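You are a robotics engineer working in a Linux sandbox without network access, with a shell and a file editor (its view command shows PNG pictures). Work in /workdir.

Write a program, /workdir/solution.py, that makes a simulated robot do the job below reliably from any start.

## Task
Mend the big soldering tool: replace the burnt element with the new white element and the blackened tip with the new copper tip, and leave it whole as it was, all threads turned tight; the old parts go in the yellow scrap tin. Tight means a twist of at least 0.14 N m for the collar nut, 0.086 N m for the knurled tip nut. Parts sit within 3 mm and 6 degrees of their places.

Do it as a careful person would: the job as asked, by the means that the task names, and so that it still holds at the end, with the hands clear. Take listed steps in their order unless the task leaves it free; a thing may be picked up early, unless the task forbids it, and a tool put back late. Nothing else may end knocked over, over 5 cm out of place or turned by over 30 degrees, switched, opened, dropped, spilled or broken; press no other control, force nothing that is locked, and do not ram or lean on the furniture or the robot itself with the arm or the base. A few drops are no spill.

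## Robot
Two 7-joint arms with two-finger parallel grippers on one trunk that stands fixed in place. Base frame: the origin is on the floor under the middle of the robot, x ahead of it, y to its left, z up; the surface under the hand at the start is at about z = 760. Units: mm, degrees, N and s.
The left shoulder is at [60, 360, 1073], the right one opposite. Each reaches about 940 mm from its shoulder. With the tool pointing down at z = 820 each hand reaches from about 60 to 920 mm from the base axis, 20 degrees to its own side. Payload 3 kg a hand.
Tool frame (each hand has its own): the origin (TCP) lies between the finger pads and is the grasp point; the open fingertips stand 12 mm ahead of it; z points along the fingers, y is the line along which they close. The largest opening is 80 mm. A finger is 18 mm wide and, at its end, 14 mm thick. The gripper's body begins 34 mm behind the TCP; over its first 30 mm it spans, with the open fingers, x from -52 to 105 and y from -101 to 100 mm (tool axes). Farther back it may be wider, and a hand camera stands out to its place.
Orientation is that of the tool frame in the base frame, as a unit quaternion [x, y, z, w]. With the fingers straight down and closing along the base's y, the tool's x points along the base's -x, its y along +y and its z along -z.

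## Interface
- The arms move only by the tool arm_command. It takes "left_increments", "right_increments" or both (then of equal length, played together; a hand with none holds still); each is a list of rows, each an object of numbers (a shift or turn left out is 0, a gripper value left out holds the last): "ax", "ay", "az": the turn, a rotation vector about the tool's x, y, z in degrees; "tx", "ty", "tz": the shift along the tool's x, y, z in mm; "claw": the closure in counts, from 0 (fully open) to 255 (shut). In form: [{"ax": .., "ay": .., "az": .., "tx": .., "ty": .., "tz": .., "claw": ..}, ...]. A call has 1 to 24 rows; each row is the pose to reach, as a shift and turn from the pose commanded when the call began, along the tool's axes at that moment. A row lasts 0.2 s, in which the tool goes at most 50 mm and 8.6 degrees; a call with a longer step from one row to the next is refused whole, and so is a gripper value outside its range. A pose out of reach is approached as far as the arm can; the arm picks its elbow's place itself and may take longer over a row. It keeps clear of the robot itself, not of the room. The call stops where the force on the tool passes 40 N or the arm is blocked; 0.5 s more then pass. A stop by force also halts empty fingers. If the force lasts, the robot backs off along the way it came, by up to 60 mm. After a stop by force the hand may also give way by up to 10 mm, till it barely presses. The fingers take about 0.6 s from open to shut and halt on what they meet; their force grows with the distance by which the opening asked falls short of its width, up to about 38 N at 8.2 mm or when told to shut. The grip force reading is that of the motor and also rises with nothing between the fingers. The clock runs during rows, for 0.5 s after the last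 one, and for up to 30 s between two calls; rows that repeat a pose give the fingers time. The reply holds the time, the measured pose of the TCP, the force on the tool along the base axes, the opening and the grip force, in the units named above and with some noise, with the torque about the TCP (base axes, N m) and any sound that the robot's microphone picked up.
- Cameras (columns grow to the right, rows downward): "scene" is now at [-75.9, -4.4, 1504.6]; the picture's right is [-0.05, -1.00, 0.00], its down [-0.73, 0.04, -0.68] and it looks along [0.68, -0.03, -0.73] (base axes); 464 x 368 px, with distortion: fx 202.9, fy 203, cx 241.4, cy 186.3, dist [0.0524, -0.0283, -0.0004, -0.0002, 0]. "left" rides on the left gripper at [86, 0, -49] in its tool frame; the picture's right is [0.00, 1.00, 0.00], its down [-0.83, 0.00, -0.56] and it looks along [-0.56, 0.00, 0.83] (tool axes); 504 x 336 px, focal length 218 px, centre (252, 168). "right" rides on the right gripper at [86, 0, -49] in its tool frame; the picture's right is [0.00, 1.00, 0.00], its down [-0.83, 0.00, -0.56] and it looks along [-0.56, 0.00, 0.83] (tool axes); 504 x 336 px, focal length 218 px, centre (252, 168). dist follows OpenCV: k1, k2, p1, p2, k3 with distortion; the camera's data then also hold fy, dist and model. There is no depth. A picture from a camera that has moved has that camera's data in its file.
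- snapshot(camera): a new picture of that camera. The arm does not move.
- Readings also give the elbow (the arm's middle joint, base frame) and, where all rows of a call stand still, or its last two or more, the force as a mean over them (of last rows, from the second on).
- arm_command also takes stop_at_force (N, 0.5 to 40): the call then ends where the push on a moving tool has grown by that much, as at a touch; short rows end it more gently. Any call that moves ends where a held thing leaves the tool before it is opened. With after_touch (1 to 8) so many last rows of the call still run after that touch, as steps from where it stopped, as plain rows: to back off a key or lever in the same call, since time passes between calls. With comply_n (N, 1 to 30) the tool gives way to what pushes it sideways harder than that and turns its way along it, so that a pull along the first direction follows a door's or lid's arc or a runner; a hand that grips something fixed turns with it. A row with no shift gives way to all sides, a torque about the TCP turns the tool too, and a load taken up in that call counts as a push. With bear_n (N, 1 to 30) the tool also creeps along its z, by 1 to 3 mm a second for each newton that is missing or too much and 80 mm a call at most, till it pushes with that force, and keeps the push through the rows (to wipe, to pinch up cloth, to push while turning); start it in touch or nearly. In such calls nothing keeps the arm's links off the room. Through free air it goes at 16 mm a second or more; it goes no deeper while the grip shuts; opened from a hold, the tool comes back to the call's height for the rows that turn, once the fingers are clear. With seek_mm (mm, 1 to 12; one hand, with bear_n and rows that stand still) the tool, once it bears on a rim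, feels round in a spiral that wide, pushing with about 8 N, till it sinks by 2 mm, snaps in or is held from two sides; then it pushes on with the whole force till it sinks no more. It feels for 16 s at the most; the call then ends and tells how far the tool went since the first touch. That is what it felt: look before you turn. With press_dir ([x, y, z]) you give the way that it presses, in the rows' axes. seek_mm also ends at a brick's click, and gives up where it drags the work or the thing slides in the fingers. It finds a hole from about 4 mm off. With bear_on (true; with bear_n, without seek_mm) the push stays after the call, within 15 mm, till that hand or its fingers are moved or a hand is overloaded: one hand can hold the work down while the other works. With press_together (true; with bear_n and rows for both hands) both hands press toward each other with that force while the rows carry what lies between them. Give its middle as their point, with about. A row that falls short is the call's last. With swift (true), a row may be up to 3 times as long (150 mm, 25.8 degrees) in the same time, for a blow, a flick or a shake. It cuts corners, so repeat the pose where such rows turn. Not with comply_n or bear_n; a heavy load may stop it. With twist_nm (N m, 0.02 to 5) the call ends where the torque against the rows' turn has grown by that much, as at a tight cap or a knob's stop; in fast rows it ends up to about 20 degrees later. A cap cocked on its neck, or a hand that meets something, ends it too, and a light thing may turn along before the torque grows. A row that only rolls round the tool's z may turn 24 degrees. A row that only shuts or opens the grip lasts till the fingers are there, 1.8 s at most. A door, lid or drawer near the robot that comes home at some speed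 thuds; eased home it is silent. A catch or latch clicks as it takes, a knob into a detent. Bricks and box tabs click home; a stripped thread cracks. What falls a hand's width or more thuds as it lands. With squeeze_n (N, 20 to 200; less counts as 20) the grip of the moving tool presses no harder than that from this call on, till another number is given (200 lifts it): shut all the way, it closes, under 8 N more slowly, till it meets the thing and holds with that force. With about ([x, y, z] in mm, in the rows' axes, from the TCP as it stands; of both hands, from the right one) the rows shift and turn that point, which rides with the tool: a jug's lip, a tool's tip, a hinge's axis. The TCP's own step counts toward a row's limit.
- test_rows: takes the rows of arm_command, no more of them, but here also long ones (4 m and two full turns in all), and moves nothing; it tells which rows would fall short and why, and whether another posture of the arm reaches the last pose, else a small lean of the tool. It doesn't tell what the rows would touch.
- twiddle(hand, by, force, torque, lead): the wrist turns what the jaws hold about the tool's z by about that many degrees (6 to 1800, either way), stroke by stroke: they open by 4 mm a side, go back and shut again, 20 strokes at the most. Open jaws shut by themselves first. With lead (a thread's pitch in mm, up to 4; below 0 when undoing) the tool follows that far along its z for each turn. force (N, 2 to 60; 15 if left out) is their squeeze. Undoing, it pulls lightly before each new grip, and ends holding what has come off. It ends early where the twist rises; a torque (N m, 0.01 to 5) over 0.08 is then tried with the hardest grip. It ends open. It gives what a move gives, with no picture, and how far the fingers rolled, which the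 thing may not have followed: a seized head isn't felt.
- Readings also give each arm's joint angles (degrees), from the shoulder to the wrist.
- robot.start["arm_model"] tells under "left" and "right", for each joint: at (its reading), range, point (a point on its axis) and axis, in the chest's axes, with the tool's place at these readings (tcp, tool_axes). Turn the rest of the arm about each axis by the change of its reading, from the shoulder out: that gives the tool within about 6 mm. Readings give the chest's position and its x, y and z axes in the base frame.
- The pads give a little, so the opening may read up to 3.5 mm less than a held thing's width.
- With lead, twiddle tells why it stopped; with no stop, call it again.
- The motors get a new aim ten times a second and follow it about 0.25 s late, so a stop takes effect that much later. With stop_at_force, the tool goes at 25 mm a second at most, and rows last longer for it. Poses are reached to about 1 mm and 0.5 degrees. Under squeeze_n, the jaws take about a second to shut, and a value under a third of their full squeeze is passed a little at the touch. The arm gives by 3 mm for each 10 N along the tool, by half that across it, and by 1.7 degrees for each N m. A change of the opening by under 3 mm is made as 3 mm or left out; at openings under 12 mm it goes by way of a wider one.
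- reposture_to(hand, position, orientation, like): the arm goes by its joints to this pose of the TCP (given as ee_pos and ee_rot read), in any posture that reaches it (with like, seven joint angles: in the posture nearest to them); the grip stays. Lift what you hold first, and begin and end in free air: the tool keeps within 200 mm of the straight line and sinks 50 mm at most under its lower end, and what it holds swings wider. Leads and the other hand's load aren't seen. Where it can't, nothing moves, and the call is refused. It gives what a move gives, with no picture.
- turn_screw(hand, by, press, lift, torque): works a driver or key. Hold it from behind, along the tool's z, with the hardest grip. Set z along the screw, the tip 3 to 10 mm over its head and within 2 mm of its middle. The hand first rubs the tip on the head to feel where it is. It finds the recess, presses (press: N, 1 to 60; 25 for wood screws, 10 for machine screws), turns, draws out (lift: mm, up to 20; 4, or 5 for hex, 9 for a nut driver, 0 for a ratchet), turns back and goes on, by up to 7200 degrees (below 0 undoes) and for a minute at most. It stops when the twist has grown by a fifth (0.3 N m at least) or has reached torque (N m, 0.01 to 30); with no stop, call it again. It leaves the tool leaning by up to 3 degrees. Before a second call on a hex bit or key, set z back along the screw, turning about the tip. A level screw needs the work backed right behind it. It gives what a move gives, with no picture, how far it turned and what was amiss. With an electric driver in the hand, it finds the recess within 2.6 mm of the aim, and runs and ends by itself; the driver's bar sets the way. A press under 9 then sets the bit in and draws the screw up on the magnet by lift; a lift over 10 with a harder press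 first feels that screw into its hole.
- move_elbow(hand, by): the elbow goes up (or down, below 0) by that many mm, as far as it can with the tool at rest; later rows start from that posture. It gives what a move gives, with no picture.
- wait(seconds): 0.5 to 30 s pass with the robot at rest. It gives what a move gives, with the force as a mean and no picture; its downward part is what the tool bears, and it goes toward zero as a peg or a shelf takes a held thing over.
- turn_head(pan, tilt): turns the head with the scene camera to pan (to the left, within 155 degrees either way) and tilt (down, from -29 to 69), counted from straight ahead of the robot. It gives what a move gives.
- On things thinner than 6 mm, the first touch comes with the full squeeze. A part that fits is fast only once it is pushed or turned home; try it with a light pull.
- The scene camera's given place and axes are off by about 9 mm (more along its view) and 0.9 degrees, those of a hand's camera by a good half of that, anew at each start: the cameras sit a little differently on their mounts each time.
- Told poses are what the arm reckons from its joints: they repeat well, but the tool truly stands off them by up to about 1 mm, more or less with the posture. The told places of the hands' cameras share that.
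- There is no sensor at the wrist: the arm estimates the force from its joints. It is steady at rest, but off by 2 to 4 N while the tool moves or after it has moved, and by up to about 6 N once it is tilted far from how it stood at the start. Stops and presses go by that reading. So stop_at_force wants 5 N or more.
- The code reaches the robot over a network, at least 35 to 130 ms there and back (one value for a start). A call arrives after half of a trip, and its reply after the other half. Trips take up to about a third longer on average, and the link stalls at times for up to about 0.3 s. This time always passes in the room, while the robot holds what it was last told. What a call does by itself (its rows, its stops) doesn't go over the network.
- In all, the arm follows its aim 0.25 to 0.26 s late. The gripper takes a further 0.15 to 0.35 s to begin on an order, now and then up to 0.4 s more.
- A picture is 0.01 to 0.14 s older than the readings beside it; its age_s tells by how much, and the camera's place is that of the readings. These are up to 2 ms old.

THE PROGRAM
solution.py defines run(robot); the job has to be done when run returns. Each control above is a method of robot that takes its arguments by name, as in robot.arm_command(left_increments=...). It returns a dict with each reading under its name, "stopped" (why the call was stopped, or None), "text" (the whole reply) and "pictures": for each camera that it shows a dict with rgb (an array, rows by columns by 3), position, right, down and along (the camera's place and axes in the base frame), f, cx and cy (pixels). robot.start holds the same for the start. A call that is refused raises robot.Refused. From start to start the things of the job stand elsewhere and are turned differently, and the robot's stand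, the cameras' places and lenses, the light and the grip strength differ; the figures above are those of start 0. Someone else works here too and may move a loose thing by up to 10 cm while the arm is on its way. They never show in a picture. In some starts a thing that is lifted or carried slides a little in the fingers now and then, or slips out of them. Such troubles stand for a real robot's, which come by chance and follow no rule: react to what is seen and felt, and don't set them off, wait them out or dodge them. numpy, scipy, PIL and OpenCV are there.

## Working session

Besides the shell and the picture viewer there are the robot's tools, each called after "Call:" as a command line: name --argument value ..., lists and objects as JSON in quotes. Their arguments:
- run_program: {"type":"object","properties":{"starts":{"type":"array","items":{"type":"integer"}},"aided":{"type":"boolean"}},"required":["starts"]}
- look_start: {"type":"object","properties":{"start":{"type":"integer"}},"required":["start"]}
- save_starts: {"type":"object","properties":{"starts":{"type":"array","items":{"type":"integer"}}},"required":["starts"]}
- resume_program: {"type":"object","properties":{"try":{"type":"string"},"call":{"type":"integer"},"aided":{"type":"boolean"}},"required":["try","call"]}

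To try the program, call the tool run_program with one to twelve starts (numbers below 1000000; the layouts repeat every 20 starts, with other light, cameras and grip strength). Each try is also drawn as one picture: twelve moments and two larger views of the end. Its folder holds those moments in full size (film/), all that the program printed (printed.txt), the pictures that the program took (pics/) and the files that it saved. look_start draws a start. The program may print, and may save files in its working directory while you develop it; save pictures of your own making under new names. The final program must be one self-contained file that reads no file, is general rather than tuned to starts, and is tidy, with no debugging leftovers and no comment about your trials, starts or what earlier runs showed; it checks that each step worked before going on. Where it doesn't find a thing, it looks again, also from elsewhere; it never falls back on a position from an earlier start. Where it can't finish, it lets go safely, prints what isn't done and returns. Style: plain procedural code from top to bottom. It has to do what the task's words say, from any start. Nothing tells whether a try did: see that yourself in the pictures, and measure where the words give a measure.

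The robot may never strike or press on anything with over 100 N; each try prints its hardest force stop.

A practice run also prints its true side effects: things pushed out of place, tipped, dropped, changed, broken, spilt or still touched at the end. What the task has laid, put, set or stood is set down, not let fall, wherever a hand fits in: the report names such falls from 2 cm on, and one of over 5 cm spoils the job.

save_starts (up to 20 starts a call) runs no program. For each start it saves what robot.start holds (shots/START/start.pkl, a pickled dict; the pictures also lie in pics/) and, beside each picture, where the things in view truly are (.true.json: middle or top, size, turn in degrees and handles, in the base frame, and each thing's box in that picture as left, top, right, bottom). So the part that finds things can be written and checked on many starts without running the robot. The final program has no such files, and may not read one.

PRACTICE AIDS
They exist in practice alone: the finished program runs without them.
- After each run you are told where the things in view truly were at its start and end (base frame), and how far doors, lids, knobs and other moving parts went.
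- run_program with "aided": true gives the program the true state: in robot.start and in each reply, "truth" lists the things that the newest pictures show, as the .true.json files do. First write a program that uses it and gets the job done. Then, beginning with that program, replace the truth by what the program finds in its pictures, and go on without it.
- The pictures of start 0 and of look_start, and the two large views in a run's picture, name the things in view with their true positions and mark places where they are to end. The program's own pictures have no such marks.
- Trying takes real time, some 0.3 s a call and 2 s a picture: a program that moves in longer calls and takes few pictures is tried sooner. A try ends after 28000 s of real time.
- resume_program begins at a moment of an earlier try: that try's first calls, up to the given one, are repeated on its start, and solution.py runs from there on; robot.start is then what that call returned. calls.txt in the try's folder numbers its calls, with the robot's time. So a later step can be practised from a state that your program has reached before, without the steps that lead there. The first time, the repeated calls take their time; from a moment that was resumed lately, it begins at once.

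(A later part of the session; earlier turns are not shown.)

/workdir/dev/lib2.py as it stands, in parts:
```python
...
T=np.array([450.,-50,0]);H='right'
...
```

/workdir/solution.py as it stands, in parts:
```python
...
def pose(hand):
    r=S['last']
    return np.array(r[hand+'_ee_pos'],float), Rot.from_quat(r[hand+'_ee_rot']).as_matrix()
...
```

```bash
cd /workdir; sed -n 12,60p runs/019_start8/log.txt | grep -v "^      T" | cut -c1-200; grep -n "goto\|spin 180" runs/018_start2/log.txt | head -8 | cut -c1-200; grep -h "spin\|claw\|goto" runs/010_start2/log.txt | sed -n 8,30p | cut -c1-150; sed -n '/^def run/,$p' runs/010_start2/solution.py
```

```text
10 snap right 
11 goto p 450.5,-149.8,974.9 e 0.5,0.2,-0.1 er 0.1,0,0 F -0.3,-1.5,1.4 M 0.27,0.1,-0.09 w 32.5 g 0.0
12 goto p 449.6,-149.8,948.1 e -0.4,0.2,-0.4 er 0.1,0,0 F 0.1,-0.7,1.8 M 0.28,0.04,0.04 w 32.5 g 0.0
13 claw None p 449.6,-149.9,948.3 e -0.4,0.1,-0.2 er 0.1,0,0 F 0.1,-0.8,2.4 M 0.25,0.04,0.03 w 19.4 g 35.8
14 spin 180 p 451.5,-148.8,948.6 e 0,0,0 er 0,0,0 F -4,-3.8,25.7 M 0.15,0.12,-0.04 w 19.4 g 35.7
     | heard: pop
15 claw 32 p 451.4,-148.8,948.6 e -0.1,0,0 er -0.1,0.1,-0 F -1.2,-0.9,-1.1 M 0.31,-0.05,-0.07 w 32.3 g 0.1
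16 goto p 450,-150,945.8 e 0,0,-3.2 er -0.1,0.1,0 F 0.3,-0.2,16.4 M 0.25,0.16,-0.16 w 32.3 g 0.1
17 spin -180 p 450,-150.2,945.7 e 0,-0.2,-3.3 er -0.1,-0,-0.1 F 0.4,0.6,15.6 M 0.18,-0.02,-0.14 w 32.3 g 0.1
18 claw None p 450.3,-150,945.7 e 0.3,0,-3.3 er -0.3,0.2,0 F -0.8,0.9,16.3 M 0.25,0.1,-0.06 w 19.5 g 35.3
19 spin 180 p 449.7,-150.4,946.1 e 0,0,0 er 0,0,0 F 2,1.5,9.3 M 0.28,-0.05,0.1 w 19.5 g 36.1
20 claw 32 p 449.7,-150.6,946.1 e 0,-0.2,0 er -0.1,-0,0 F 0.2,-0.4,-0.7 M 0.12,0.12,0 w 31.7 g 0.0
21 goto p 448.7,-150.5,945.8 e -1.3,-0.5,-3.7 er -0.3,0.4,-0.1 F 1.1,-0.5,2.2 M 0.2,0.15,0.12 w 31.7 g 0.0
22 spin -180 p 448.2,-150.8,945.8 e -1.8,-0.8,-3.7 er -0.1,0.3,-0.5 F -0.1,-0.7,3.9 M 0.38,0.05,-0.21 w 31.7 g 0.1
23 claw None p 448.4,-151.1,946 e -1.6,-1.1,-3.5 er -0.1,0.3,-0.4 F -0.6,-0.7,3.7 M 0.42,0.06,-0.25 w 19.5 g 36.2
24 spin 180 p 450.2,-150.3,946.4 e 0,0,0 er 0,0,0 F -0.1,0.3,9.8 M 0.31,0.04,-0.1 w 19.5 g 36.6
25 claw 32 p 450,-150.5,946.3 e -0.2,-0.2,-0.1 er -0,0.2,-0.2 F -1.4,-0.7,-1.6 M 0.21,-0.03,-0.06 w 31.7 g 0.1
26 goto p 448.3,-150.6,945.9 e -1.7,-0.6,-4.1 er -0.3,0.3,0.3 F -0.5,-0.3,0.3 M 0.33,0,-0.1 w 31.7 g 0.0
27 spin -180 p 448,-150.2,945.9 e -2,-0.2,-4.1 er -0.5,-0.1,0 F -1,-1.2,2.9 M 0.16,-0.03,-0.23 w 31.7 g 0.1
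28 claw None p 448.3,-150.1,946.1 e -1.7,-0.1,-3.9 er -0.4,0.4,0.3 F -1.1,-1.5,3.7 M 0.21,-0.1,-0.16 w 19.5 g 35.5
29 spin 180 p 450.3,-149.7,946.4 e 0,0,0 er 0,0,0 F 1.3,-0.2,9.1 M 0.32,-0.01,0 w 19.5 g 36.0
30 claw 32 p 450.3,-149.7,946.3 e 0,0,-0.1 er -0,0.1,-0.2 F -1.6,-1.2,-0.8 M 0.18,-0.04,-0.06 w 31.7 g 0.1
31 goto p 448.2,-150.6,946.3 e -1.8,-0.6,-4.2 er 0,0,0.3 F -1,-0.7,-0.4 M 0.24,0.02,-0.15 w 31.7 g 0.1
32 spin -180 p 448.3,-150.6,946.2 e -1.7,-0.6,-4.3 er -0.2,0.3,0.1 F 1.1,-2.3,-1.1 M 0.44,0.12,0.01 w 31.7 g 0.1
33 claw None p 448.2,-150.6,946.2 e -1.8,-0.6,-4.3 er -0.3,0.4,0.5 F 1.3,-2.8,-1 M 0.37,0.17,-0.01 w 19.5 g 36.3
34 spin 180 p 450.3,-149.2,946.6 e 0,0,0 er 0,0,0 F 2.9,0,10.2 M 0.35,0.04,-0.01 w 19.5 g 36.4
35 claw 32 p 450.5,-149.1,946.6 e 0.2,0.1,0 er -0,0.1,-0 F -1.1,-1.1,-0.4 M 0.35,0.05,0.01 w 31.7 g 0.1
36 goto p 448.3,-151.8,945.9 e -1.7,-1.8,-5.1 er -0.3,0.5,0.2 F 0.2,0.2,0.7 M 0.3,0.05,-0.08 w 31.7 g 0.1
37 spin -180 p 447.6,-151.6,945.9 e -2.4,-1.6,-5.1 er 0,0.7,-0.5 F -1.5,-1,-0.5 M 0.18,-0.01,-0.31 w 31.7 g 0.0
3:2 goto p 449.1,-48.7,952.3 e -0.9,1.3,-0.2 er -0.6,0.1,-0.1 F 0.7,0.2,-0.7 M -0.03,0,0.04 w 32.0 g 0.1
11:7 spin 180 p 448.9,-51.5,949 e -1.2,-0.6,-3 er -0.2,-0.2,0.4 F 0.1,0.5,1.2 M -0.1,-0.05,-0.04 w 32.0 g 0.1
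12:8 goto p 449.1,-50.1,948.8 e -0.9,-0.1,-3.2 er 0,0.1,0.3 F 0.4,-0.1,1.1 M -0.05,-0.03,0.14 w 32.0 g 0.1
18:13 spin 180 p 449.6,-49.6,945.6 e -0.9,0.4,-2.8 er -0.2,0.1,0.3 F 0.7,1.3,4.6 M -0.12,-0.1,-0.05 w 31.6 g 0.0
19:14 goto p 449.5,-49.8,945.7 e -0.5,0.2,-3.3 er -0.4,0.3,-0.1 F 0.6,-0.3,-0.3 M -0.16,0.01,0.01 w 31.6 g 0.0
26:19 spin 180 p 450,-49.5,945.8 e 0,0.6,0 er -0.1,-0.1,0.5 F 0.2,-1.3,9.6 M 0.13,-0.06,-0.11 w 32.0 g 0.0
28:20 goto p 449,-50.2,945.5 e -1,-0.2,-3.5 er -0.3,-0.2,-0 F 1.1,-0.7,1.5 M 0,0.01,0.16 w 32.0 g 0.1
35:25 spin 180 p 451,-48,945.5 e 0.7,1.5,-0.1 er 0.3,0,0.5 F -0.4,0.8,9 M -0.11,-0.08,0.07 w 31.7 g 0.1
def run(robot):
    begin(robot);S['watch']=['knurled']
    T=np.array([450.,-50,0]);H='right'
    def at(u,v,z): return T+[u,v,z]
    claw(H,30)
    goto(H,at(0,0,952),down(-10))
    for i in range(8):
        claw(H,None,1,squeeze_n=200)
        spin(H,180,T,astep=20,dz=.5)
        z=CMD[H][0][2]
        r=goto(H,at(0,0,z+6),step=1,stop_at_force=8)
        if not r['stopped']: break
        goto(H,at(0,0,z))
        claw(H,30)
        path(H,[(at(0,0,z),down(170-20*k)) for k in range(0,10)],tag='back')
    snap('right','a');snap('left','a')
```

```bash
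cd /workdir
cat > src/a_motion.py <<'EOF'
"""Mend the soldering tool: new element, new tip, old parts into the scrap tin."""
import math

import cv2
import numpy as np
from scipy import ndimage, optimize
from scipy.spatial.transform import Rotation

ARM_STIFFNESS = 3.3  # N per mm along the tool
UP = np.array([0.0, 0.0, 1.0])

S = {}  # the robot, its last readings and what is known of the bench


class GiveUp(Exception):
    """The job cannot be carried on."""


# ---------------------------------------------------------------- moving

def heading(yaw):
    return np.array([math.cos(math.radians(yaw)), math.sin(math.radians(yaw)), 0.0])


def bearing(vector):
    return math.degrees(math.atan2(vector[1], vector[0]))


def wrap(angle, period=360.0):
    return (angle + period / 2) % period - period / 2


def level(point, z):
    return np.array([point[0], point[1], z], float)


def attitude(yaw, tilt=0.0):
    """Tool axes with the fingers down, swung by tilt towards the heading yaw."""
    return Rotation.from_euler("ZY", [yaw, -tilt], degrees=True).as_matrix() @ np.diag([-1.0, 1.0, -1.0])


def note(reply):
    S["pos"] = np.array(reply["right_ee_pos"], float)
    S["rot"] = Rotation.from_quat(reply["right_ee_rot"]).as_matrix()
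    S["force"] = np.array(reply["right_ft_force"], float)
    S["width"] = reply["right_gripper_width"]
    S["reply"] = reply
    return reply


def adopt_measured():
    """Count the following moves from where the hand really is."""
    S["aim"], S["aim_rot"] = S["pos"].copy(), S["rot"].copy()
    S["yaw"] += wrap(bearing(S["rot"][:, 1]) - 90 - S["yaw"])
    S["tilt"] = math.degrees(math.atan2(S["rot"][:, 2] @ heading(S["yaw"]), -S["rot"][2, 2]))


def closure(opening):
    return int(round(255 * (1 - opening / 80)))


def rows_for(poses):
    rows = []
    for point, yaw, tilt in poses:
        shift = S["aim_rot"].T @ (point - S["aim"])
        turn = Rotation.from_matrix(S["aim_rot"].T @ attitude(yaw, tilt)).as_rotvec(degrees=True)
        rows.append(dict(zip(("tx", "ty", "tz", "ax", "ay", "az"), map(float, [*shift, *turn]))))
    return rows


def send(rows, end, **options):
    """Play rows and keep track of the commanded pose. Tells why they stopped, or None."""
    begin, begin_rot = S["aim"], S["aim_rot"]
    reply = note(S["robot"].arm_command(right_increments=rows, **options))
    S["aim"], S["aim_rot"], S["yaw"], S["tilt"] = end
    why = reply["stopped"]
    if why and "row's line" in why and np.linalg.norm(end[0] - begin) > 0.1:
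        way = (end[0] - begin) / np.linalg.norm(end[0] - begin)
        S["aim"] = begin + way * ((S["pos"] - begin) @ way)
    elif why:
        adopt_measured()
    elif "bear_n" in options:
        along = S["aim_rot"][:, 2]
        S["aim"] = S["aim"] + along * ((S["pos"] - S["aim"] - S["force"] / ARM_STIFFNESS) @ along)
    dbg_move(rows, options)  #DBG
    if "out of reach" in reply["text"]:
        adopt_measured()
        why = "out of reach"
    return why


def follow(poses, opening=None, **options):
    for first in range(0, len(poses), 20):
        part = poses[first:first + 20]
        rows = rows_for(part)
        if opening is not None:
            rows[0]["claw"] = closure(opening)
        point, yaw, tilt = part[-1]
        why = send(rows, (point, attitude(yaw, tilt), yaw, tilt), **options)
        if why:
            return why
    return None


def line(point, yaw=None, tilt=None, step=40.0):
    point = np.array(point, float)
    yaw = S["yaw"] if yaw is None else yaw
    tilt = S["tilt"] if tilt is None else tilt
    turn = math.hypot(yaw - S["yaw"], tilt - S["tilt"])
    count = max(1, math.ceil(max(np.linalg.norm(point - S["aim"]) / step, turn / 7.5)))
    return [(S["aim"] + (point - S["aim"]) * k, S["yaw"] + (yaw - S["yaw"]) * k, S["tilt"] + (tilt - S["tilt"]) * k)
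            for k in np.arange(1, count + 1) / count]


def move(point, yaw=None, tilt=None, step=40.0, **options):
    return follow(line(point, yaw, tilt, step), **options)


def settle(point, yaw, tilt=0.0):
    """Go to a pose and work off the lag that the joints' friction leaves."""
    why = move(point, yaw, tilt)
    for _ in range(3):
        if why or np.linalg.norm(S["pos"] - point) < 0.45:
            break
        adopt_measured()
        why = move(point, yaw, tilt)
    return why


def roll(angle, **options):
    """Turn about the fingers' own axis; above 0 is anticlockwise from above."""
    count = math.ceil(abs(angle) / 20)
    rows = [{"az": -angle * (k + 1) / count} for k in range(count)]
    end_rot = S["aim_rot"] @ Rotation.from_euler("z", -angle, degrees=True).as_matrix()
    return send(rows, (S["aim"], end_rot, S["yaw"] + angle, S["tilt"]), **options)


def jaws(opening):
    """Open to that width, or shut with 0. Gives the width reached."""
    note(S["robot"].arm_command(right_increments=[{"claw": closure(opening)}]))
    dbg_move([opening], {})  #DBG
    return S["width"]


def begin(robot):
    S.clear()
    S.update(robot=robot, yaw=0.0)
    note(robot.start)
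    adopt_measured()
EOF
cat > src/z_debug.py <<'EOF'

np.set_printoptions(precision=1, suppress=True, linewidth=200)
import sys as _sys, time as _time, pickle as _pickle
_LOG = open('log.txt', 'w'); _D = {'n': 0}
def log(*a): print(*a, file=_LOG, flush=True)
def things():
    t = S['reply'].get('truth', []); t = t['things'] if isinstance(t, dict) else t
    return {x['name']: x for x in t}
def dbg_truth():
    o = []
    for n, x in things().items():
        if 'size' in x and 'centre' in x and 'dispenser' not in n:
            s = '%s:%d,%d,%d-%d/%d/%d' % (n.replace(' ', '_'), *x['centre'][:2], *x['foot_top_z'], x['yaw'], x['tilt'])
            if _D.get(n) != s: o.append(s)
            _D[n] = s
    if o: log('      T', ' '.join(o))
def dbg_move(rows, options):
    r = S['reply']; _D['n'] += 1
    f = lambda v: ','.join('%g' % round(x, 2) for x in v)
    fr = _sys._getframe(1); names = []
    while fr and len(names) < 4:
        if fr.f_code.co_name not in ('send', 'follow', 'move'): names.append(fr.f_code.co_name)
        if fr.f_code.co_name == 'run': break
        fr = fr.f_back
    log(_D['n'], '<'.join(names[:3]), 'p', f(S['pos']), 'y%.0f t%.0f' % (S['yaw'], S['tilt']), 'e', f(np.round(S['pos'] - S['aim'], 1)), 'er', f(np.round(Rotation.from_matrix(S['rot'] @ S['aim_rot'].T).as_rotvec(degrees=True), 1)),
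        'F', f(r['right_ft_force']), 'M', f(r['right_moment']), 'w', S['width'], 'g', r['right_finger_force'], *['%s=%s' % kv for kv in options.items()])
    for l in r['text'].split('\n'):
        if not l.startswith(('t:', 'left_', 'right_', 'chest', 'head', 'pictures', 'left joints', 'right joints', 'truth', 'stops so far')): log('     |', l[:300])
    dbg_truth()
def dbg_snap(cam, name=''):
    _D['n'] += 1; log(_D['n'], 'snap', cam, name); dbg_truth()
EOF
cat > dev/aided2.py <<'EOF'

def snap(cam='right',name=''):
    r=note(S['robot'].snapshot(camera=cam)); dbg_snap(cam,name); pic=r['pictures'][cam]
    if name: cv2.imwrite('v_%03d_%s_%s.png'%(_D['n'],name,cam),pic['rgb'][::-1,::-1,::-1] if cam!='scene' else pic['rgb'][:,:,::-1])
def at(u,v,z): return level(S['T']+u*heading(S['u'])+v*heading(S['u']+90),z)
def where(name):
    t=things()
    if name not in t: snap('right'); t=things()
    if name not in t: snap('scene'); t=things()
    return t.get(name)
def inhand(name,tag):
    x=things().get(name)
    if x is None: log('   INHAND',name,tag,'not seen'); return
    d=S['rot'].T@(np.array(x['centre'])-S['pos'])
    log('   INHAND',name.replace(' ','_'),tag,d,'tilt',x['tilt'],'w',S['width'])
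    return d
def grab(name,p,z,w,top):
    y=S['u']+35
    move(level(p,top),y,0,opening=w)
    move(level(p,z+40),step=25); snap()
    x=where(name)
    if x is not None:
        if np.hypot(*(np.array(x['centre'][:2])-p[:2]))>4:
            log('   MOVED',name,p,x); snap('right','moved')
            move(level(p,top)); p=np.array(x['centre']); move(level(p,top)); move(level(p,z+40),step=25)
        elif np.hypot(*(np.array(x['centre'][:2])-p[:2]))>1.5: p=np.array(x['centre'])
    adopt_measured()
    move(level(p,z),y,0,step=8,stop_at_force=8)
    jaws(0)
    S['held']=inhand(name,'grip')
    return p
def lift(name,top):
    why=move(level(S['aim'],top),step=25)
    snap(); inhand(name,'lift')
    return S['width']>3 and not why
def pick(name,p,z,w,top):
    for k in range(3):
        p=grab(name,p,z,w,top)
        if lift(name,top): return
        log('   SLIP',name,where(name)); snap('right','slip'); snap('scene','slip')
        x=where(name)
        if x is None or x['tilt']>10: raise GiveUp('fell')
        p=np.array(x['centre'])
    raise GiveUp('slips')
def carry(name,p,yaw=None,tilt=None):
    why=move(p,yaw,tilt); d=inhand(name,'carry')
    if why or S['width']<3:
        log('   SLIP on the way',name,where(name)); snap('right','slip'); snap('scene','slip'); raise GiveUp('lost')
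    if d is not None and S.get('held') is not None and np.linalg.norm(d-S['held'])>2: log('   SLIDE',name,d-S['held']); snap('right','slide')
def put(name,p,z,w,top,pre=14,force=5,push=None,yaw=None):
    yaw=S['u']+35 if yaw is None else yaw
    carry(name,level(p,top),yaw,0)
    carry(name,level(p,z+pre+8)); adopt_measured()
    why=move(level(p,z+pre),yaw,0,step=4,stop_at_force=6); snap()
    if not why: why=move(level(p,z+4),step=2,stop_at_force=force+1)
    if not why: why=move(level(p,z-6),step=1,stop_at_force=force)
    if S['pos'][2]-z>3:
        inhand(name,'caught'); log('   CAUGHT',name,'dz %.1f'%(S['pos'][2]-z)); snap('right','caught')
        send([{}]*2,(S['aim'],S['aim_rot'],S['yaw'],S['tilt']),bear_n=8,seek_mm=3); adopt_measured()
        move(level(S['aim'],z-6),step=1,stop_at_force=force)
    if push: move(level(p,z-7),step=.6,stop_at_force=push)
    inhand(name,'down'); log('   PUT',name,'dz %.1f'%(S['pos'][2]-z))
    if S['pos'][2]-z>3: snap('right','stuck'); log('   STUCK')
    if w:
        jaws(w); move(level(S['aim'],top))
def scrap(name,length):
    carry(name,at(-60,40,1020)); snap()
    for k in range(3):
        t=where('yellow scrap tin'); c=np.array(t['centre']); y=t['yaw']
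        y=S['u']+min([wrap(a-S['u']) for a in (y,y+180)],key=lambda a:abs(a-50))
        tilt=-30; ax=attitude(y,tilt)[:,2]
        p=level(c-heading(y)*25,765)-ax*length
        carry(name,level(p,1000),y,tilt); carry(name,level(p,860)); snap()
        t2=where('yellow scrap tin')
        if np.linalg.norm(np.array(t2['centre'])-c)<3: break
        log('   MOVED tin',t,t2); carry(name,level(p,1020))
    move(p+[0,0,12],step=5,stop_at_force=6)
    move(p-[0,0,8],step=1,stop_at_force=5)
    jaws(30); move(S['aim']-ax*20+[0,0,30]); move(level(p,1020)); snap('right','tin'); move(level(p,1020),S['u']+35,0)
def run(robot):
    begin(robot); t0=_time.time()
    try: job()
    except GiveUp as e: log('FAIL',e); print('FAIL',e)
    log('real',_time.time()-t0)
def job():
    r=S['reply']; d=Rotation.from_quat(r['left_ee_rot']).as_matrix().T@(np.array([400,400,1200])-r['left_ee_pos'])
    note(S['robot'].arm_command(left_increments=[dict(zip(('tx','ty','tz'),map(float,d*k/12))) for k in range(1,13)])); _D['n']+=1
    c=where('collar nut'); S['T']=T=level(c['centre'],0); S['u']=u=c['yaw']+90
    phi=bearing(T-[60,-360,0])
    move(at(0,0,1100),u+35); move(at(0,0,1040),opening=32); snap('right','survey')
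    y0=phi-20
    for y in (y0+180,y0+90,y0):
        move(at(0,0,1010),y); snap()
    z=948.5
    for i in range(16):
        if i==0: move(at(0,0,965),step=10); adopt_measured(); move(at(0,0,z),y0,0,step=6,stop_at_force=8)
        jaws(0)
        roll(180,bear_n=25 if i in(0,10,12,14) else 10)
        jaws(32); z=min(z+.5,952.5)
        move(level(S['aim'],z+1)); roll(-180); settle(at(0,0,z),y0)
        if i>=8:
            jaws(0); why=move(S['aim']+UP*6,step=1,stop_at_force=8)
            if not why: break
            jaws(32); settle(at(0,0,z),y0)
    log('   NUT strokes',i+1)
    P={'knurled tip nut':at(-60,-130,0),'tip sleeve':at(-25,-110,0),'steel barrel':at(45,-140,0),'ceramic spacer':at(-85,-70,0)}
    n='knurled tip nut'; S['held']=inhand(n,'grip')
    if not lift(n,1015): log('   SLIP',n,where(n)); pick(n,T,952.5,32,1015)
    put(n,P[n],780.6,34,1015)
    n='tip sleeve'; pick(n,T,956,26,1015); put(n,P[n],776,26,1015)
    n='blackened tip'; pick(n,T,958,24,1020); scrap(n,36)
    lo=phi+58; hi=min(lo+90,u+180+25)
    def side(yaw,z): return level(T-3*heading(yaw),z),yaw,45
    def swing(a,b,z0,z1,**k):
        n=math.ceil(abs(b-a)/7); return follow([side(a+(b-a)*i/n,z0+(z1-z0)*i/n) for i in range(1,n+1)],**k)
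    def enter(yaw,z):
        p=side(yaw,z)[0]; ax=attitude(yaw,45)[:,2]; q=p-ax*70
        move(at(0,0,1030),yaw,0); move(level(q,1010),yaw,45,opening=58); move(q); snap('right','side'); move(p-ax*20); adopt_measured(); move(p,yaw,45,step=5,stop_at_force=10)
        log('   J',S['reply']['right_joint angles'])
    def leave():
        jaws(58); q=S['aim']-S['aim_rot'][:,2]*70; move(q); move(level(q,1010)); move(at(0,0,1030),S['yaw'],0)
    enter(lo,878); turned=0; z=878
    for i in range(40):
        jaws(0); turned+=hi-lo; z1=min(885,878+turned/180); swing(lo,hi,z,z1); z=z1
        if i<1: log('   J',S['reply']['right_joint angles'])
        if turned>1260:
            why=move(S['aim']+UP*4,step=1,stop_at_force=8)
            if not why: move(S['aim']-UP*4,step=1,stop_at_force=6); break
            move(*side(hi,z))
        jaws(54); swing(hi,lo,z,z)
    log('   COLLAR turned',turned); leave()
    n='steel barrel'; pick(n,T,934,30,1015); put(n,P[n],818,30,1015)
    n='ceramic spacer'; pick(n,T,883.5,44,960); put(n,P[n],783.5,44,960)
    n='burnt element'; pick(n,T,905,26,980); scrap(n,55)
    n='white element'; move(at(30,100,1000),u+35); snap(); pick(n,np.array(where(n)['centre']),815,26,960); put(n,T,905,26,960,pre=16,push=20)
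    n='ceramic spacer'; pick(n,P[n],783.5,44,960); put(n,T,883.5,44,960,pre=60)
    n='steel barrel'; pick(n,P[n],818,30,1015); put(n,T,934,30,1015,pre=70)
    enter(hi,885); turned=0; z=885
    for i in range(40):
        jaws(0); turned+=hi-lo; z1=max(878,885-turned/180)
        if swing(hi,lo,z,z1,twist_nm=.45): break
        z=z1; jaws(54); swing(lo,hi,z,z)
    log('   COLLAR turned',turned); leave()
    n='copper tip'; move(at(30,140,1000),u+35); snap(); pick(n,np.array(where(n)['centre']),797,26,1000); put(n,T,958,24,1020,pre=26)
    n='tip sleeve'; pick(n,P[n],776,28,1015); put(n,T,956,26,1015,pre=30)
    n='knurled tip nut'; pick(n,P[n],780.6,38,1015); put(n,T,952.5,None,1015,pre=40,yaw=y0+180)
    z=952.5
    for i in range(12):
        jaws(0)
        roll(-180,bear_n=8 if i<10 else 16)
        jaws(32); z=max(z-.5,948.5)
        move(level(S['aim'],z+1)); roll(180); settle(at(0,0,z),y0+180)
    move(at(0,0,1040)); snap('right','end')
EOF
cat src/a_motion.py src/z_debug.py dev/aided2.py > solution.py; python3 -c "import ast;ast.parse(open('solution.py').read())"
```

```text
(no output)
```

Call:
run_program --starts '[0,1,3,4,5,7,10,11]' --aided true

```text
start 0: the program crashed; ended at 7 s after 4 calls; force stops 0; side effects: none; picture: runs/020_start0/film.png
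truly, at the start (base frame, mm): steel barrel middle [566.0, -141.0, 907.0], turned -135.0 degrees; vented heat shield middle [566.0, -141.0, 894.0], turned -135.0 degrees; copper tip middle [686.0, -64.0, 790.0], turned 45.0 degrees; tip sleeve middle [566.0, -141.0, 949.0], turned -135.0 degrees; white element middle [658.0, -92.0, 793.0], turned 45.0 degrees; collar nut middle [566.0, -141.0, 867.0], turned -135.0 degrees; knurled tip nut middle [566.0, -141.0, 936.0], turned -135.0 degrees; blackened tip middle [566.0, -141.0, 951.0], turned -135.0 degrees; scrap top [534.0, -53.0, 764.0], turned 58.0 degrees; dispenser cold tap lever middle [902.0, -89.0, 1021.0], turned to -0.0 degrees (shut 0.0, open 25.0); dispenser hot tap lever middle [980.0, -11.0, 1021.0], turned to -0.0 degrees (shut 0.0, open 25.0); soldering tool leaflet middle [691.0, -305.0, 888.0], turned -135.0 degrees
truly, at the end (base frame, mm): steel barrel middle [566.0, -141.0, 907.0], turned -135.0 degrees; vented heat shield middle [566.0, -141.0, 894.0], turned -135.0 degrees; copper tip middle [686.0, -64.0, 790.0], turned 45.0 degrees; tip sleeve middle [566.0, -141.0, 949.0], turned -135.0 degrees; white element middle [658.0, -92.0, 793.0], turned 45.0 degrees; collar nut middle [566.0, -141.0, 867.0], turned -135.0 degrees; knurled tip nut middle [566.0, -141.0, 936.0], turned -135.0 degrees; blackened tip middle [566.0, -141.0, 951.0], turned -135.0 degrees; scrap top [534.0, -53.0, 764.0], turned 58.0 degrees; soldering tool leaflet middle [691.0, -305.0, 888.0], turned -135.0 degrees; yellow scrap tin middle [534.0, -53.0, 771.0], turned 58.0 degrees; dispenser cold tap lever middle [902.0, -89.0, 1021.0], turned to -0.0 degrees (shut 0.0, open 25.0); dispenser hot tap lever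 middle [980.0, -11.0, 1021.0], turned to -0.0 degrees (shut 0.0, open 25.0)
truly, parts that move: dispenser cold tap lever turns from 0 (shut) to 25 (open) degrees: -0 at the start, -0 to -0 on the way, -0 at the end; dispenser hot tap lever turns from 0 (shut) to 25 (open) degrees: -0 at the start, -0 to -0 on the way, -0 at the end
Traceback (most recent call last):
  File "solution.py", line 262, in run
    try: job()
         ~~~^^
  File "solution.py", line 270, in job
    move(at(0,0,1100),u+35); move(at(0,0,1040),opening=32); snap('right','survey')
                                                            ~~~~^^^^^^^^^^^^^^^^^^
  File "solution.py", line 183, in snap
    r=note(S['robot'].snapshot(camera=cam)); dbg_snap(cam,name); pic=r['pictures'][cam]
  File "solution.py", line 43, in note
    S["pos"] = np.array(reply["right_ee_pos"], float)
                        ~~~~~^^^^^^^^^^^^^^^^
KeyError: 'right_ee_pos'

start 1: the program crashed; ended at 7 s after 4 calls; force stops 0; side effects: none; picture: runs/020_start1/film.png
truly, at the start (base frame, mm): steel barrel middle [495.0, -71.0, 907.0], turned -135.0 degrees; vented heat shield middle [495.0, -71.0, 894.0], turned -135.0 degrees; copper tip middle [615.0, 7.0, 790.0], turned 45.0 degrees; tip sleeve middle [495.0, -71.0, 949.0], turned -135.0 degrees; white element middle [587.0, -21.0, 793.0], turned 45.0 degrees; collar nut middle [495.0, -71.0, 867.0], turned -135.0 degrees; knurled tip nut middle [495.0, -71.0, 936.0], turned -135.0 degrees; blackened tip middle [495.0, -71.0, 951.0], turned -135.0 degrees; scrap top [547.0, 71.0, 764.0], turned -7.0 degrees; soldering tool leaflet middle [620.0, -234.0, 888.0], turned -135.0 degrees; dispenser cold tap lever middle [832.0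, -18.0, 1021.0], turned to -0.0 degrees (shut 0.0, open 25.0); black plant pot middle [905.0, -413.0, 1055.0], turned 50.0 degrees
truly, at the end (base frame, mm): steel barrel middle [495.0, -71.0, 907.0], turned -135.0 degrees; vented heat shield middle [495.0, -71.0, 894.0], turned -135.0 degrees; copper tip middle [615.0, 7.0, 790.0], turned 45.0 degrees; tip sleeve middle [495.0, -71.0, 949.0], turned -135.0 degrees; white element middle [587.0, -21.0, 793.0], turned 45.0 degrees; collar nut middle [495.0, -71.0, 867.0], turned -135.0 degrees; knurled tip nut middle [495.0, -71.0, 936.0], turned -135.0 degrees; blackened tip middle [495.0, -71.0, 951.0], turned -135.0 degrees; scrap top [547.0, 71.0, 764.0], turned -7.0 degrees; soldering tool leaflet middle [620.0, -234.0, 888.0], turned -135.0 degrees; yellow scrap tin middle [547.0, 71.0, 771.0], turned -7.0 degrees; dispenser hot tap lever middle [909.0, 59.0, 1021.0], turned to -0.0 degrees (shut 0.0, open 25.0)
truly, parts that move: dispenser cold tap lever turns from 0 (shut) to 25 (open) degrees: -0 at the start, -0 to -0 on the way, -0 at the end; dispenser hot tap lever turns from 0 (shut) to 25 (open) degrees: -0 at the start, -0 to -0 on the way, -0 at the end
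Traceback (most recent call last):
  File "solution.py", line 262, in run
    try: job()
         ~~~^^
  File "solution.py", line 270, in job
    move(at(0,0,1100),u+35); move(at(0,0,1040),opening=32); snap('right','survey')
                                                            ~~~~^^^^^^^^^^^^^^^^^^
  File "solution.py", line 183, in snap
    r=note(S['robot'].snapshot(camera=cam)); dbg_snap(cam,name); pic=r['pictures'][cam]
  File "solution.py", line 43, in note
    S["pos"] = np.array(reply["right_ee_pos"], float)
                        ~~~~~^^^^^^^^^^^^^^^^
KeyError: 'right_ee_pos'

start 3: the program crashed; ended at 6 s after 4 calls; force stops 0; side effects: none; picture: runs/020_start3/film.png
truly, at the start (base frame, mm): steel barrel middle [636.0, -141.0, 907.0], turned -135.0 degrees; vented heat shield middle [636.0, -141.0, 894.0], turned -135.0 degrees; copper tip middle [757.0, -64.0, 790.0], turned 45.0 degrees; tip sleeve middle [636.0, -141.0, 949.0], turned -135.0 degrees; white element middle [728.0, -92.0, 793.0], turned 45.0 degrees; collar nut middle [636.0, -141.0, 867.0], turned -135.0 degrees; knurled tip nut middle [636.0, -141.0, 936.0], turned -135.0 degrees; blackened tip middle [636.0, -141.0, 951.0], turned -135.0 degrees; scrap top [701.0, 20.0, 764.0], turned -135.0 degrees; yellow scrap tin middle [701.0, 20.0, 771.0], turned -135.0 degrees; soldering tool leaflet middle [761.0, -305.0, 888.0], turned -135.0 degrees; dispenser cold tap lever middle [973.0, -89.0, 1021.0], turned to -0.0 degrees (shut 0.0, open 25.0)
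truly, at the end (base frame, mm): steel barrel middle [636.0, -141.0, 907.0], turned -135.0 degrees; vented heat shield middle [636.0, -141.0, 894.0], turned -135.0 degrees; copper tip middle [757.0, -64.0, 790.0], turned 45.0 degrees; tip sleeve middle [636.0, -141.0, 949.0], turned -135.0 degrees; white element middle [728.0, -92.0, 793.0], turned 45.0 degrees; collar nut middle [636.0, -141.0, 867.0], turned -135.0 degrees; knurled tip nut middle [636.0, -141.0, 936.0], turned -135.0 degrees; blackened tip middle [636.0, -141.0, 951.0], turned -135.0 degrees; scrap top [701.0, 20.0, 764.0], turned -135.0 degrees; soldering tool leaflet middle [761.0, -305.0, 888.0], turned -135.0 degrees; yellow scrap tin middle [701.0, 20.0, 771.0], turned -135.0 degrees; dispenser hot tap lever middle [1051.0, -11.0, 1021.0], turned to -0.0 degrees (shut 0.0, open 25.0)
truly, parts that move: dispenser cold tap lever turns from 0 (shut) to 25 (open) degrees: -0 at the start, -0 to -0 on the way, -0 at the end; dispenser hot tap lever turns from 0 (shut) to 25 (open) degrees: -0 at the start, -0 to -0 on the way, -0 at the end
Traceback (most recent call last):
  File "solution.py", line 262, in run
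    try: job()
         ~~~^^
  File "solution.py", line 270, in job
    move(at(0,0,1100),u+35); move(at(0,0,1040),opening=32); snap('right','survey')
                                                            ~~~~^^^^^^^^^^^^^^^^^^
  File "solution.py", line 183, in snap
    r=note(S['robot'].snapshot(camera=cam)); dbg_snap(cam,name); pic=r['pictures'][cam]
  File "solution.py", line 43, in note
    S["pos"] = np.array(reply["right_ee_pos"], float)
                        ~~~~~^^^^^^^^^^^^^^^^
KeyError: 'right_ee_pos'

start 4: the program crashed; ended at 7 s after 4 calls; force stops 0; side effects: none; picture: runs/020_start4/film.png
truly, at the start (base frame, mm): steel barrel middle [601.0, -106.0, 907.0], turned -135.0 degrees; vented heat shield middle [601.0, -106.0, 894.0], turned -135.0 degrees; copper tip middle [721.0, -28.0, 790.0], turned 45.0 degrees; tip sleeve middle [601.0, -106.0, 949.0], turned -135.0 degrees; white element middle [693.0, -57.0, 793.0], turned 45.0 degrees; collar nut middle [601.0, -106.0, 867.0], turned -135.0 degrees; knurled tip nut middle [601.0, -106.0, 936.0], turned -135.0 degrees; blackened tip middle [601.0, -106.0, 951.0], turned -135.0 degrees; scrap top [660.0, 35.0, 764.0], turned 151.0 degrees; dispenser cold tap lever middle [938.0, -54.0, 1021.0], turned to -0.0 degrees (shut 0.0, open 25.0); dispenser hot tap lever middle [1015.0, 24.0, 1021.0], turned to -0.0 degrees (shut 0.0, open 25.0); yellow scrap tin middle [660.0, 35.0, 771.0], turned 151.0 degrees; soldering tool leaflet middle [726.0, -269.0, 888.0], turned -135.0 degrees
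truly, at the end (base frame, mm): steel barrel middle [601.0, -106.0, 907.0], turned -135.0 degrees; vented heat shield middle [601.0, -106.0, 894.0], turned -135.0 degrees; copper tip middle [721.0, -28.0, 790.0], turned 45.0 degrees; tip sleeve middle [601.0, -106.0, 949.0], turned -135.0 degrees; white element middle [693.0, -57.0, 793.0], turned 45.0 degrees; collar nut middle [601.0, -106.0, 867.0], turned -135.0 degrees; knurled tip nut middle [601.0, -106.0, 936.0], turned -135.0 degrees; blackened tip middle [601.0, -106.0, 951.0], turned -135.0 degrees; scrap top [660.0, 35.0, 764.0], turned 151.0 degrees; soldering tool leaflet middle [726.0, -269.0, 888.0], turned -135.0 degrees; yellow scrap tin middle [660.0, 35.0, 771.0], turned 151.0 degrees; dispenser cold tap lever middle [938.0, -54.0, 1021.0], turned to -0.0 degrees (shut 0.0, open 25.0); dispenser hot tap lever middle [1015.0, 24.0, 1021.0], turned to -0.0 degrees (shut 0.0, open 25.0)
truly, parts that move: dispenser cold tap lever turns from 0 (shut) to 25 (open) degrees: -0 at the start, -0 to -0 on the way, -0 at the end; dispenser hot tap lever turns from 0 (shut) to 25 (open) degrees: -0 at the start, -0 to -0 on the way, -0 at the end
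Traceback (most recent call last):
  File "solution.py", line 262, in run
    try: job()
         ~~~^^
  File "solution.py", line 270, in job
    move(at(0,0,1100),u+35); move(at(0,0,1040),opening=32); snap('right','survey')
                                                            ~~~~^^^^^^^^^^^^^^^^^^
  File "solution.py", line 183, in snap
    r=note(S['robot'].snapshot(camera=cam)); dbg_snap(cam,name); pic=r['pictures'][cam]
  File "solution.py", line 43, in note
    S["pos"] = np.array(reply["right_ee_pos"], float)
                        ~~~~~^^^^^^^^^^^^^^^^
KeyError: 'right_ee_pos'

start 5: the program crashed; ended at 7 s after 4 calls; force stops 0; side effects: none; picture: runs/020_start5/film.png
truly, at the start (base frame, mm): steel barrel middle [530.0, -35.0, 907.0], turned -135.0 degrees; vented heat shield middle [530.0, -35.0, 894.0], turned -135.0 degrees; copper tip middle [651.0, 42.0, 790.0], turned 45.0 degrees; tip sleeve middle [530.0, -35.0, 949.0], turned -135.0 degrees; white element middle [622.0, 14.0, 793.0], turned 45.0 degrees; collar nut middle [530.0, -35.0, 867.0], turned -135.0 degrees; knurled tip nut middle [530.0, -35.0, 936.0], turned -135.0 degrees; blackened tip middle [530.0, -35.0, 951.0], turned -135.0 degrees; scrap top [523.0, 73.0, 764.0], turned -174.0 degrees; soldering tool leaflet middle [655.0, -199.0, 888.0], turned -135.0 degrees; dispenser cold tap lever middle [867.0, 17.0, 1021.0], turned to -0.0 degrees (shut 0.0, open 25.0); black plant pot middle [940.0, -378.0, 1015.0], turned 80.0 degrees; black plant pot middle [940.0, -378.0, 1006.0], turned 50.0 degrees; black plant pot middle [940.0, -378.0, 996.0], turned 110.0 degrees; black plant pot middle [940.0, -378.0, 986.0], turned 80.0 degrees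; black plant pot middle [940.0, -378.0, 976.0], turned 50.0 degrees
truly, at the end (base frame, mm): steel barrel middle [530.0, -35.0, 907.0], turned -135.0 degrees; vented heat shield middle [530.0, -35.0, 894.0], turned -135.0 degrees; copper tip middle [651.0, 42.0, 790.0], turned 45.0 degrees; tip sleeve middle [530.0, -35.0, 949.0], turned -135.0 degrees; white element middle [622.0, 14.0, 793.0], turned 45.0 degrees; collar nut middle [530.0, -35.0, 867.0], turned -135.0 degrees; knurled tip nut middle [530.0, -35.0, 936.0], turned -135.0 degrees; blackened tip middle [530.0, -35.0, 951.0], turned -135.0 degrees; scrap top [523.0, 73.0, 764.0], turned -174.0 degrees; soldering tool leaflet middle [655.0, -199.0, 888.0], turned -135.0 degrees; yellow scrap tin middle [523.0, 73.0, 771.0], turned -174.0 degrees; dispenser hot tap lever middle [945.0, 95.0, 1021.0], turned to -0.0 degrees (shut 0.0, open 25.0)
truly, parts that move: dispenser cold tap lever turns from 0 (shut) to 25 (open) degrees: -0 at the start, -0 to -0 on the way, -0 at the end; dispenser hot tap lever turns from 0 (shut) to 25 (open) degrees: -0 at the start, -0 to -0 on the way, -0 at the end
Traceback (most recent call last):
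  File "solution.py", line 262, in run
    try: job()
         ~~~^^
  File "solution.py", line 270, in job
    move(at(0,0,1100),u+35); move(at(0,0,1040),opening=32); snap('right','survey')
                                                            ~~~~^^^^^^^^^^^^^^^^^^
  File "solution.py", line 183, in snap
    r=note(S['robot'].snapshot(camera=cam)); dbg_snap(cam,name); pic=r['pictures'][cam]
  File "solution.py", line 43, in note
    S["pos"] = np.array(reply["right_ee_pos"], float)
                        ~~~~~^^^^^^^^^^^^^^^^
KeyError: 'right_ee_pos'

start 7: the program crashed; ended at 6 s after 4 calls; force stops 0; side effects: none; picture: runs/020_start7/film.png
truly, at the start (base frame, mm): steel barrel middle [566.0, -142.0, 907.0], turned -135.0 degrees; vented heat shield middle [566.0, -142.0, 894.0], turned -135.0 degrees; copper tip middle [686.0, -64.0, 790.0], turned 45.0 degrees; tip sleeve middle [566.0, -142.0, 949.0], turned -135.0 degrees; white element middle [658.0, -92.0, 793.0], turned 45.0 degrees; collar nut middle [566.0, -142.0, 867.0], turned -135.0 degrees; knurled tip nut middle [566.0, -142.0, 936.0], turned -135.0 degrees; blackened tip middle [566.0, -142.0, 951.0], turned -135.0 degrees; scrap top [631.0, 20.0, 764.0], turned -135.0 degrees; soldering tool leaflet middle [691.0, -305.0, 888.0], turned -135.0 degrees; dispenser cold tap lever middle [902.0, -89.0, 1021.0], turned to -0.0 degrees (shut 0.0, open 25.0); dispenser hot tap lever middle [980.0, -12.0, 1021.0], turned to -0.0 degrees (shut 0.0, open 25.0); yellow scrap tin middle [631.0, 20.0, 771.0], turned -135.0 degrees
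truly, at the end (base frame, mm): steel barrel middle [566.0, -142.0, 907.0], turned -135.0 degrees; vented heat shield middle [566.0, -142.0, 894.0], turned -135.0 degrees; copper tip middle [686.0, -64.0, 790.0], turned 45.0 degrees; tip sleeve middle [566.0, -142.0, 949.0], turned -135.0 degrees; white element middle [658.0, -92.0, 793.0], turned 45.0 degrees; collar nut middle [566.0, -142.0, 867.0], turned -135.0 degrees; knurled tip nut middle [566.0, -142.0, 936.0], turned -135.0 degrees; blackened tip middle [566.0, -142.0, 951.0], turned -135.0 degrees; scrap top [631.0, 20.0, 764.0], turned -135.0 degrees; soldering tool leaflet middle [691.0, -305.0, 888.0], turned -135.0 degrees; yellow scrap tin middle [631.0, 20.0, 771.0], turned -135.0 degrees; dispenser cold tap lever middle [902.0, -89.0, 1021.0], turned to -0.0 degrees (shut 0.0, open 25.0); dispenser hot tap lever middle [980.0, -12.0, 1021.0], turned to -0.0 degrees (shut 0.0, open 25.0)
truly, parts that move: dispenser cold tap lever turns from 0 (shut) to 25 (open) degrees: -0 at the start, -0 to -0 on the way, -0 at the end; dispenser hot tap lever turns from 0 (shut) to 25 (open) degrees: -0 at the start, -0 to -0 on the way, -0 at the end
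Traceback (most recent call last):
  File "solution.py", line 262, in run
    try: job()
         ~~~^^
  File "solution.py", line 270, in job
    move(at(0,0,1100),u+35); move(at(0,0,1040),opening=32); snap('right','survey')
                                                            ~~~~^^^^^^^^^^^^^^^^^^
  File "solution.py", line 183, in snap
    r=note(S['robot'].snapshot(camera=cam)); dbg_snap(cam,name); pic=r['pictures'][cam]
  File "solution.py", line 43, in note
    S["pos"] = np.array(reply["right_ee_pos"], float)
                        ~~~~~^^^^^^^^^^^^^^^^
KeyError: 'right_ee_pos'

start 10: the program crashed; ended at 6 s after 4 calls; force stops 0; side effects: none; picture: runs/020_start10/film.png
truly, at the start (base frame, mm): steel barrel middle [530.0, -35.0, 907.0], turned -135.0 degrees; vented heat shield middle [530.0, -35.0, 894.0], turned -135.0 degrees; copper tip middle [651.0, 42.0, 790.0], turned 45.0 degrees; tip sleeve middle [530.0, -35.0, 949.0], turned -135.0 degrees; white element middle [622.0, 14.0, 793.0], turned 45.0 degrees; collar nut middle [530.0, -35.0, 867.0], turned -135.0 degrees; knurled tip nut middle [530.0, -35.0, 936.0], turned -135.0 degrees; blackened tip middle [530.0, -35.0, 951.0], turned -135.0 degrees; scrap top [565.0, 93.0, 764.0], turned 176.0 degrees; soldering tool leaflet middle [655.0, -199.0, 888.0], turned -135.0 degrees; yellow scrap tin middle [565.0, 93.0, 771.0], turned 176.0 degrees; dispenser cold tap lever middle [867.0, 17.0, 1021.0], turned to -0.0 degrees (shut 0.0, open 25.0); black plant pot middle [940.0, -378.0, 1055.0], turned 50.0 degrees
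truly, at the end (base frame, mm): steel barrel middle [530.0, -35.0, 907.0], turned -135.0 degrees; vented heat shield middle [530.0, -35.0, 894.0], turned -135.0 degrees; copper tip middle [651.0, 42.0, 790.0], turned 45.0 degrees; tip sleeve middle [530.0, -35.0, 949.0], turned -135.0 degrees; white element middle [622.0, 14.0, 793.0], turned 45.0 degrees; collar nut middle [530.0, -35.0, 867.0], turned -135.0 degrees; knurled tip nut middle [530.0, -35.0, 936.0], turned -135.0 degrees; blackened tip middle [530.0, -35.0, 951.0], turned -135.0 degrees; scrap top [565.0, 93.0, 764.0], turned 176.0 degrees; soldering tool leaflet middle [655.0, -199.0, 888.0], turned -135.0 degrees; yellow scrap tin middle [565.0, 93.0, 771.0], turned 176.0 degrees; dispenser cold tap lever middle [867.0, 17.0, 1021.0], turned to -0.0 degrees (shut 0.0, open 25.0); dispenser hot tap lever middle [945.0, 95.0, 1021.0], turned to -0.0 degrees (shut 0.0, open 25.0)
truly, parts that move: dispenser cold tap lever turns from 0 (shut) to 25 (open) degrees: -0 at the start, -0 to -0 on the way, -0 at the end; dispenser hot tap lever turns from 0 (shut) to 25 (open) degrees: -0 at the start, -0 to -0 on the way, -0 at the end
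Traceback (most recent call last):
  File "solution.py", line 262, in run
    try: job()
         ~~~^^
  File "solution.py", line 270, in job
    move(at(0,0,1100),u+35); move(at(0,0,1040),opening=32); snap('right','survey')
                                                            ~~~~^^^^^^^^^^^^^^^^^^
  File "solution.py", line 183, in snap
    r=note(S['robot'].snapshot(camera=cam)); dbg_snap(cam,name); pic=r['pictures'][cam]
  File "solution.py", line 43, in note
    S["pos"] = np.array(reply["right_ee_pos"], float)
                        ~~~~~^^^^^^^^^^^^^^^^
KeyError: 'right_ee_pos'

start 11: the program crashed; ended at 8 s after 4 calls; force stops 0; side effects: none; picture: runs/020_start11/film.png
truly, at the start (base frame, mm): steel barrel middle [530.0, -177.0, 907.0], turned -135.0 degrees; vented heat shield middle [530.0, -177.0, 894.0], turned -135.0 degrees; copper tip middle [651.0, -99.0, 790.0], turned 45.0 degrees; tip sleeve middle [530.0, -177.0, 949.0], turned -135.0 degrees; white element middle [622.0, -127.0, 793.0], turned 45.0 degrees; collar nut middle [530.0, -177.0, 867.0], turned -135.0 degrees; knurled tip nut middle [530.0, -177.0, 936.0], turned -135.0 degrees; blackened tip middle [530.0, -177.0, 951.0], turned -135.0 degrees; scrap top [572.0, -37.0, 764.0], turned -33.0 degrees; soldering tool leaflet middle [655.0, -340.0, 888.0], turned -135.0 degrees; black plant pot middle [940.0, -519.0, 1055.0], turned 50.0 degrees
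truly, at the end (base frame, mm): steel barrel middle [530.0, -177.0, 907.0], turned -135.0 degrees; vented heat shield middle [530.0, -177.0, 894.0], turned -135.0 degrees; copper tip middle [651.0, -99.0, 790.0], turned 45.0 degrees; tip sleeve middle [530.0, -177.0, 949.0], turned -135.0 degrees; white element middle [622.0, -127.0, 793.0], turned 45.0 degrees; collar nut middle [530.0, -177.0, 867.0], turned -135.0 degrees; knurled tip nut middle [530.0, -177.0, 936.0], turned -135.0 degrees; blackened tip middle [530.0, -177.0, 951.0], turned -135.0 degrees; scrap top [572.0, -37.0, 764.0], turned -33.0 degrees; soldering tool leaflet middle [655.0, -340.0, 888.0], turned -135.0 degrees; yellow scrap tin middle [572.0, -37.0, 771.0], turned -33.0 degrees; dispenser cold tap lever middle [867.0, -124.0, 1021.0], turned to -0.0 degrees (shut 0.0, open 25.0); dispenser hot tap lever middle [945.0, -47.0, 1021.0], turned to -0.0 degrees (shut 0.0, open 25.0)
truly, parts that move: dispenser cold tap lever turns from 0 (shut) to 25 (open) degrees: -0 at the start, -0 to -0 on the way, -0 at the end; dispenser hot tap lever turns from 0 (shut) to 25 (open) degrees: -0 at the start, -0 to -0 on the way, -0 at the end
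Traceback (most recent call last):
  File "solution.py", line 262, in run
    try: job()
         ~~~^^
  File "solution.py", line 270, in job
    move(at(0,0,1100),u+35); move(at(0,0,1040),opening=32); snap('right','survey')
                                                            ~~~~^^^^^^^^^^^^^^^^^^
  File "solution.py", line 183, in snap
    r=note(S['robot'].snapshot(camera=cam)); dbg_snap(cam,name); pic=r['pictures'][cam]
  File "solution.py", line 43, in note
    S["pos"] = np.array(reply["right_ee_pos"], float)
                        ~~~~~^^^^^^^^^^^^^^^^
KeyError: 'right_ee_pos'
```

```bash
cd /workdir; for d in runs/020*; do echo $d; grep -h "CAUGHT\|STUCK\|SLIDE\|SLIP\|MOVED\|NUT\|COLLAR\|FAIL\|real\| J \|reach\|leant\|crack" $d/log.txt | cut -c1-260; done
```

```text
runs/020_start0
runs/020_start1
runs/020_start10
runs/020_start11
runs/020_start3
runs/020_start4
runs/020_start5
runs/020_start7
```

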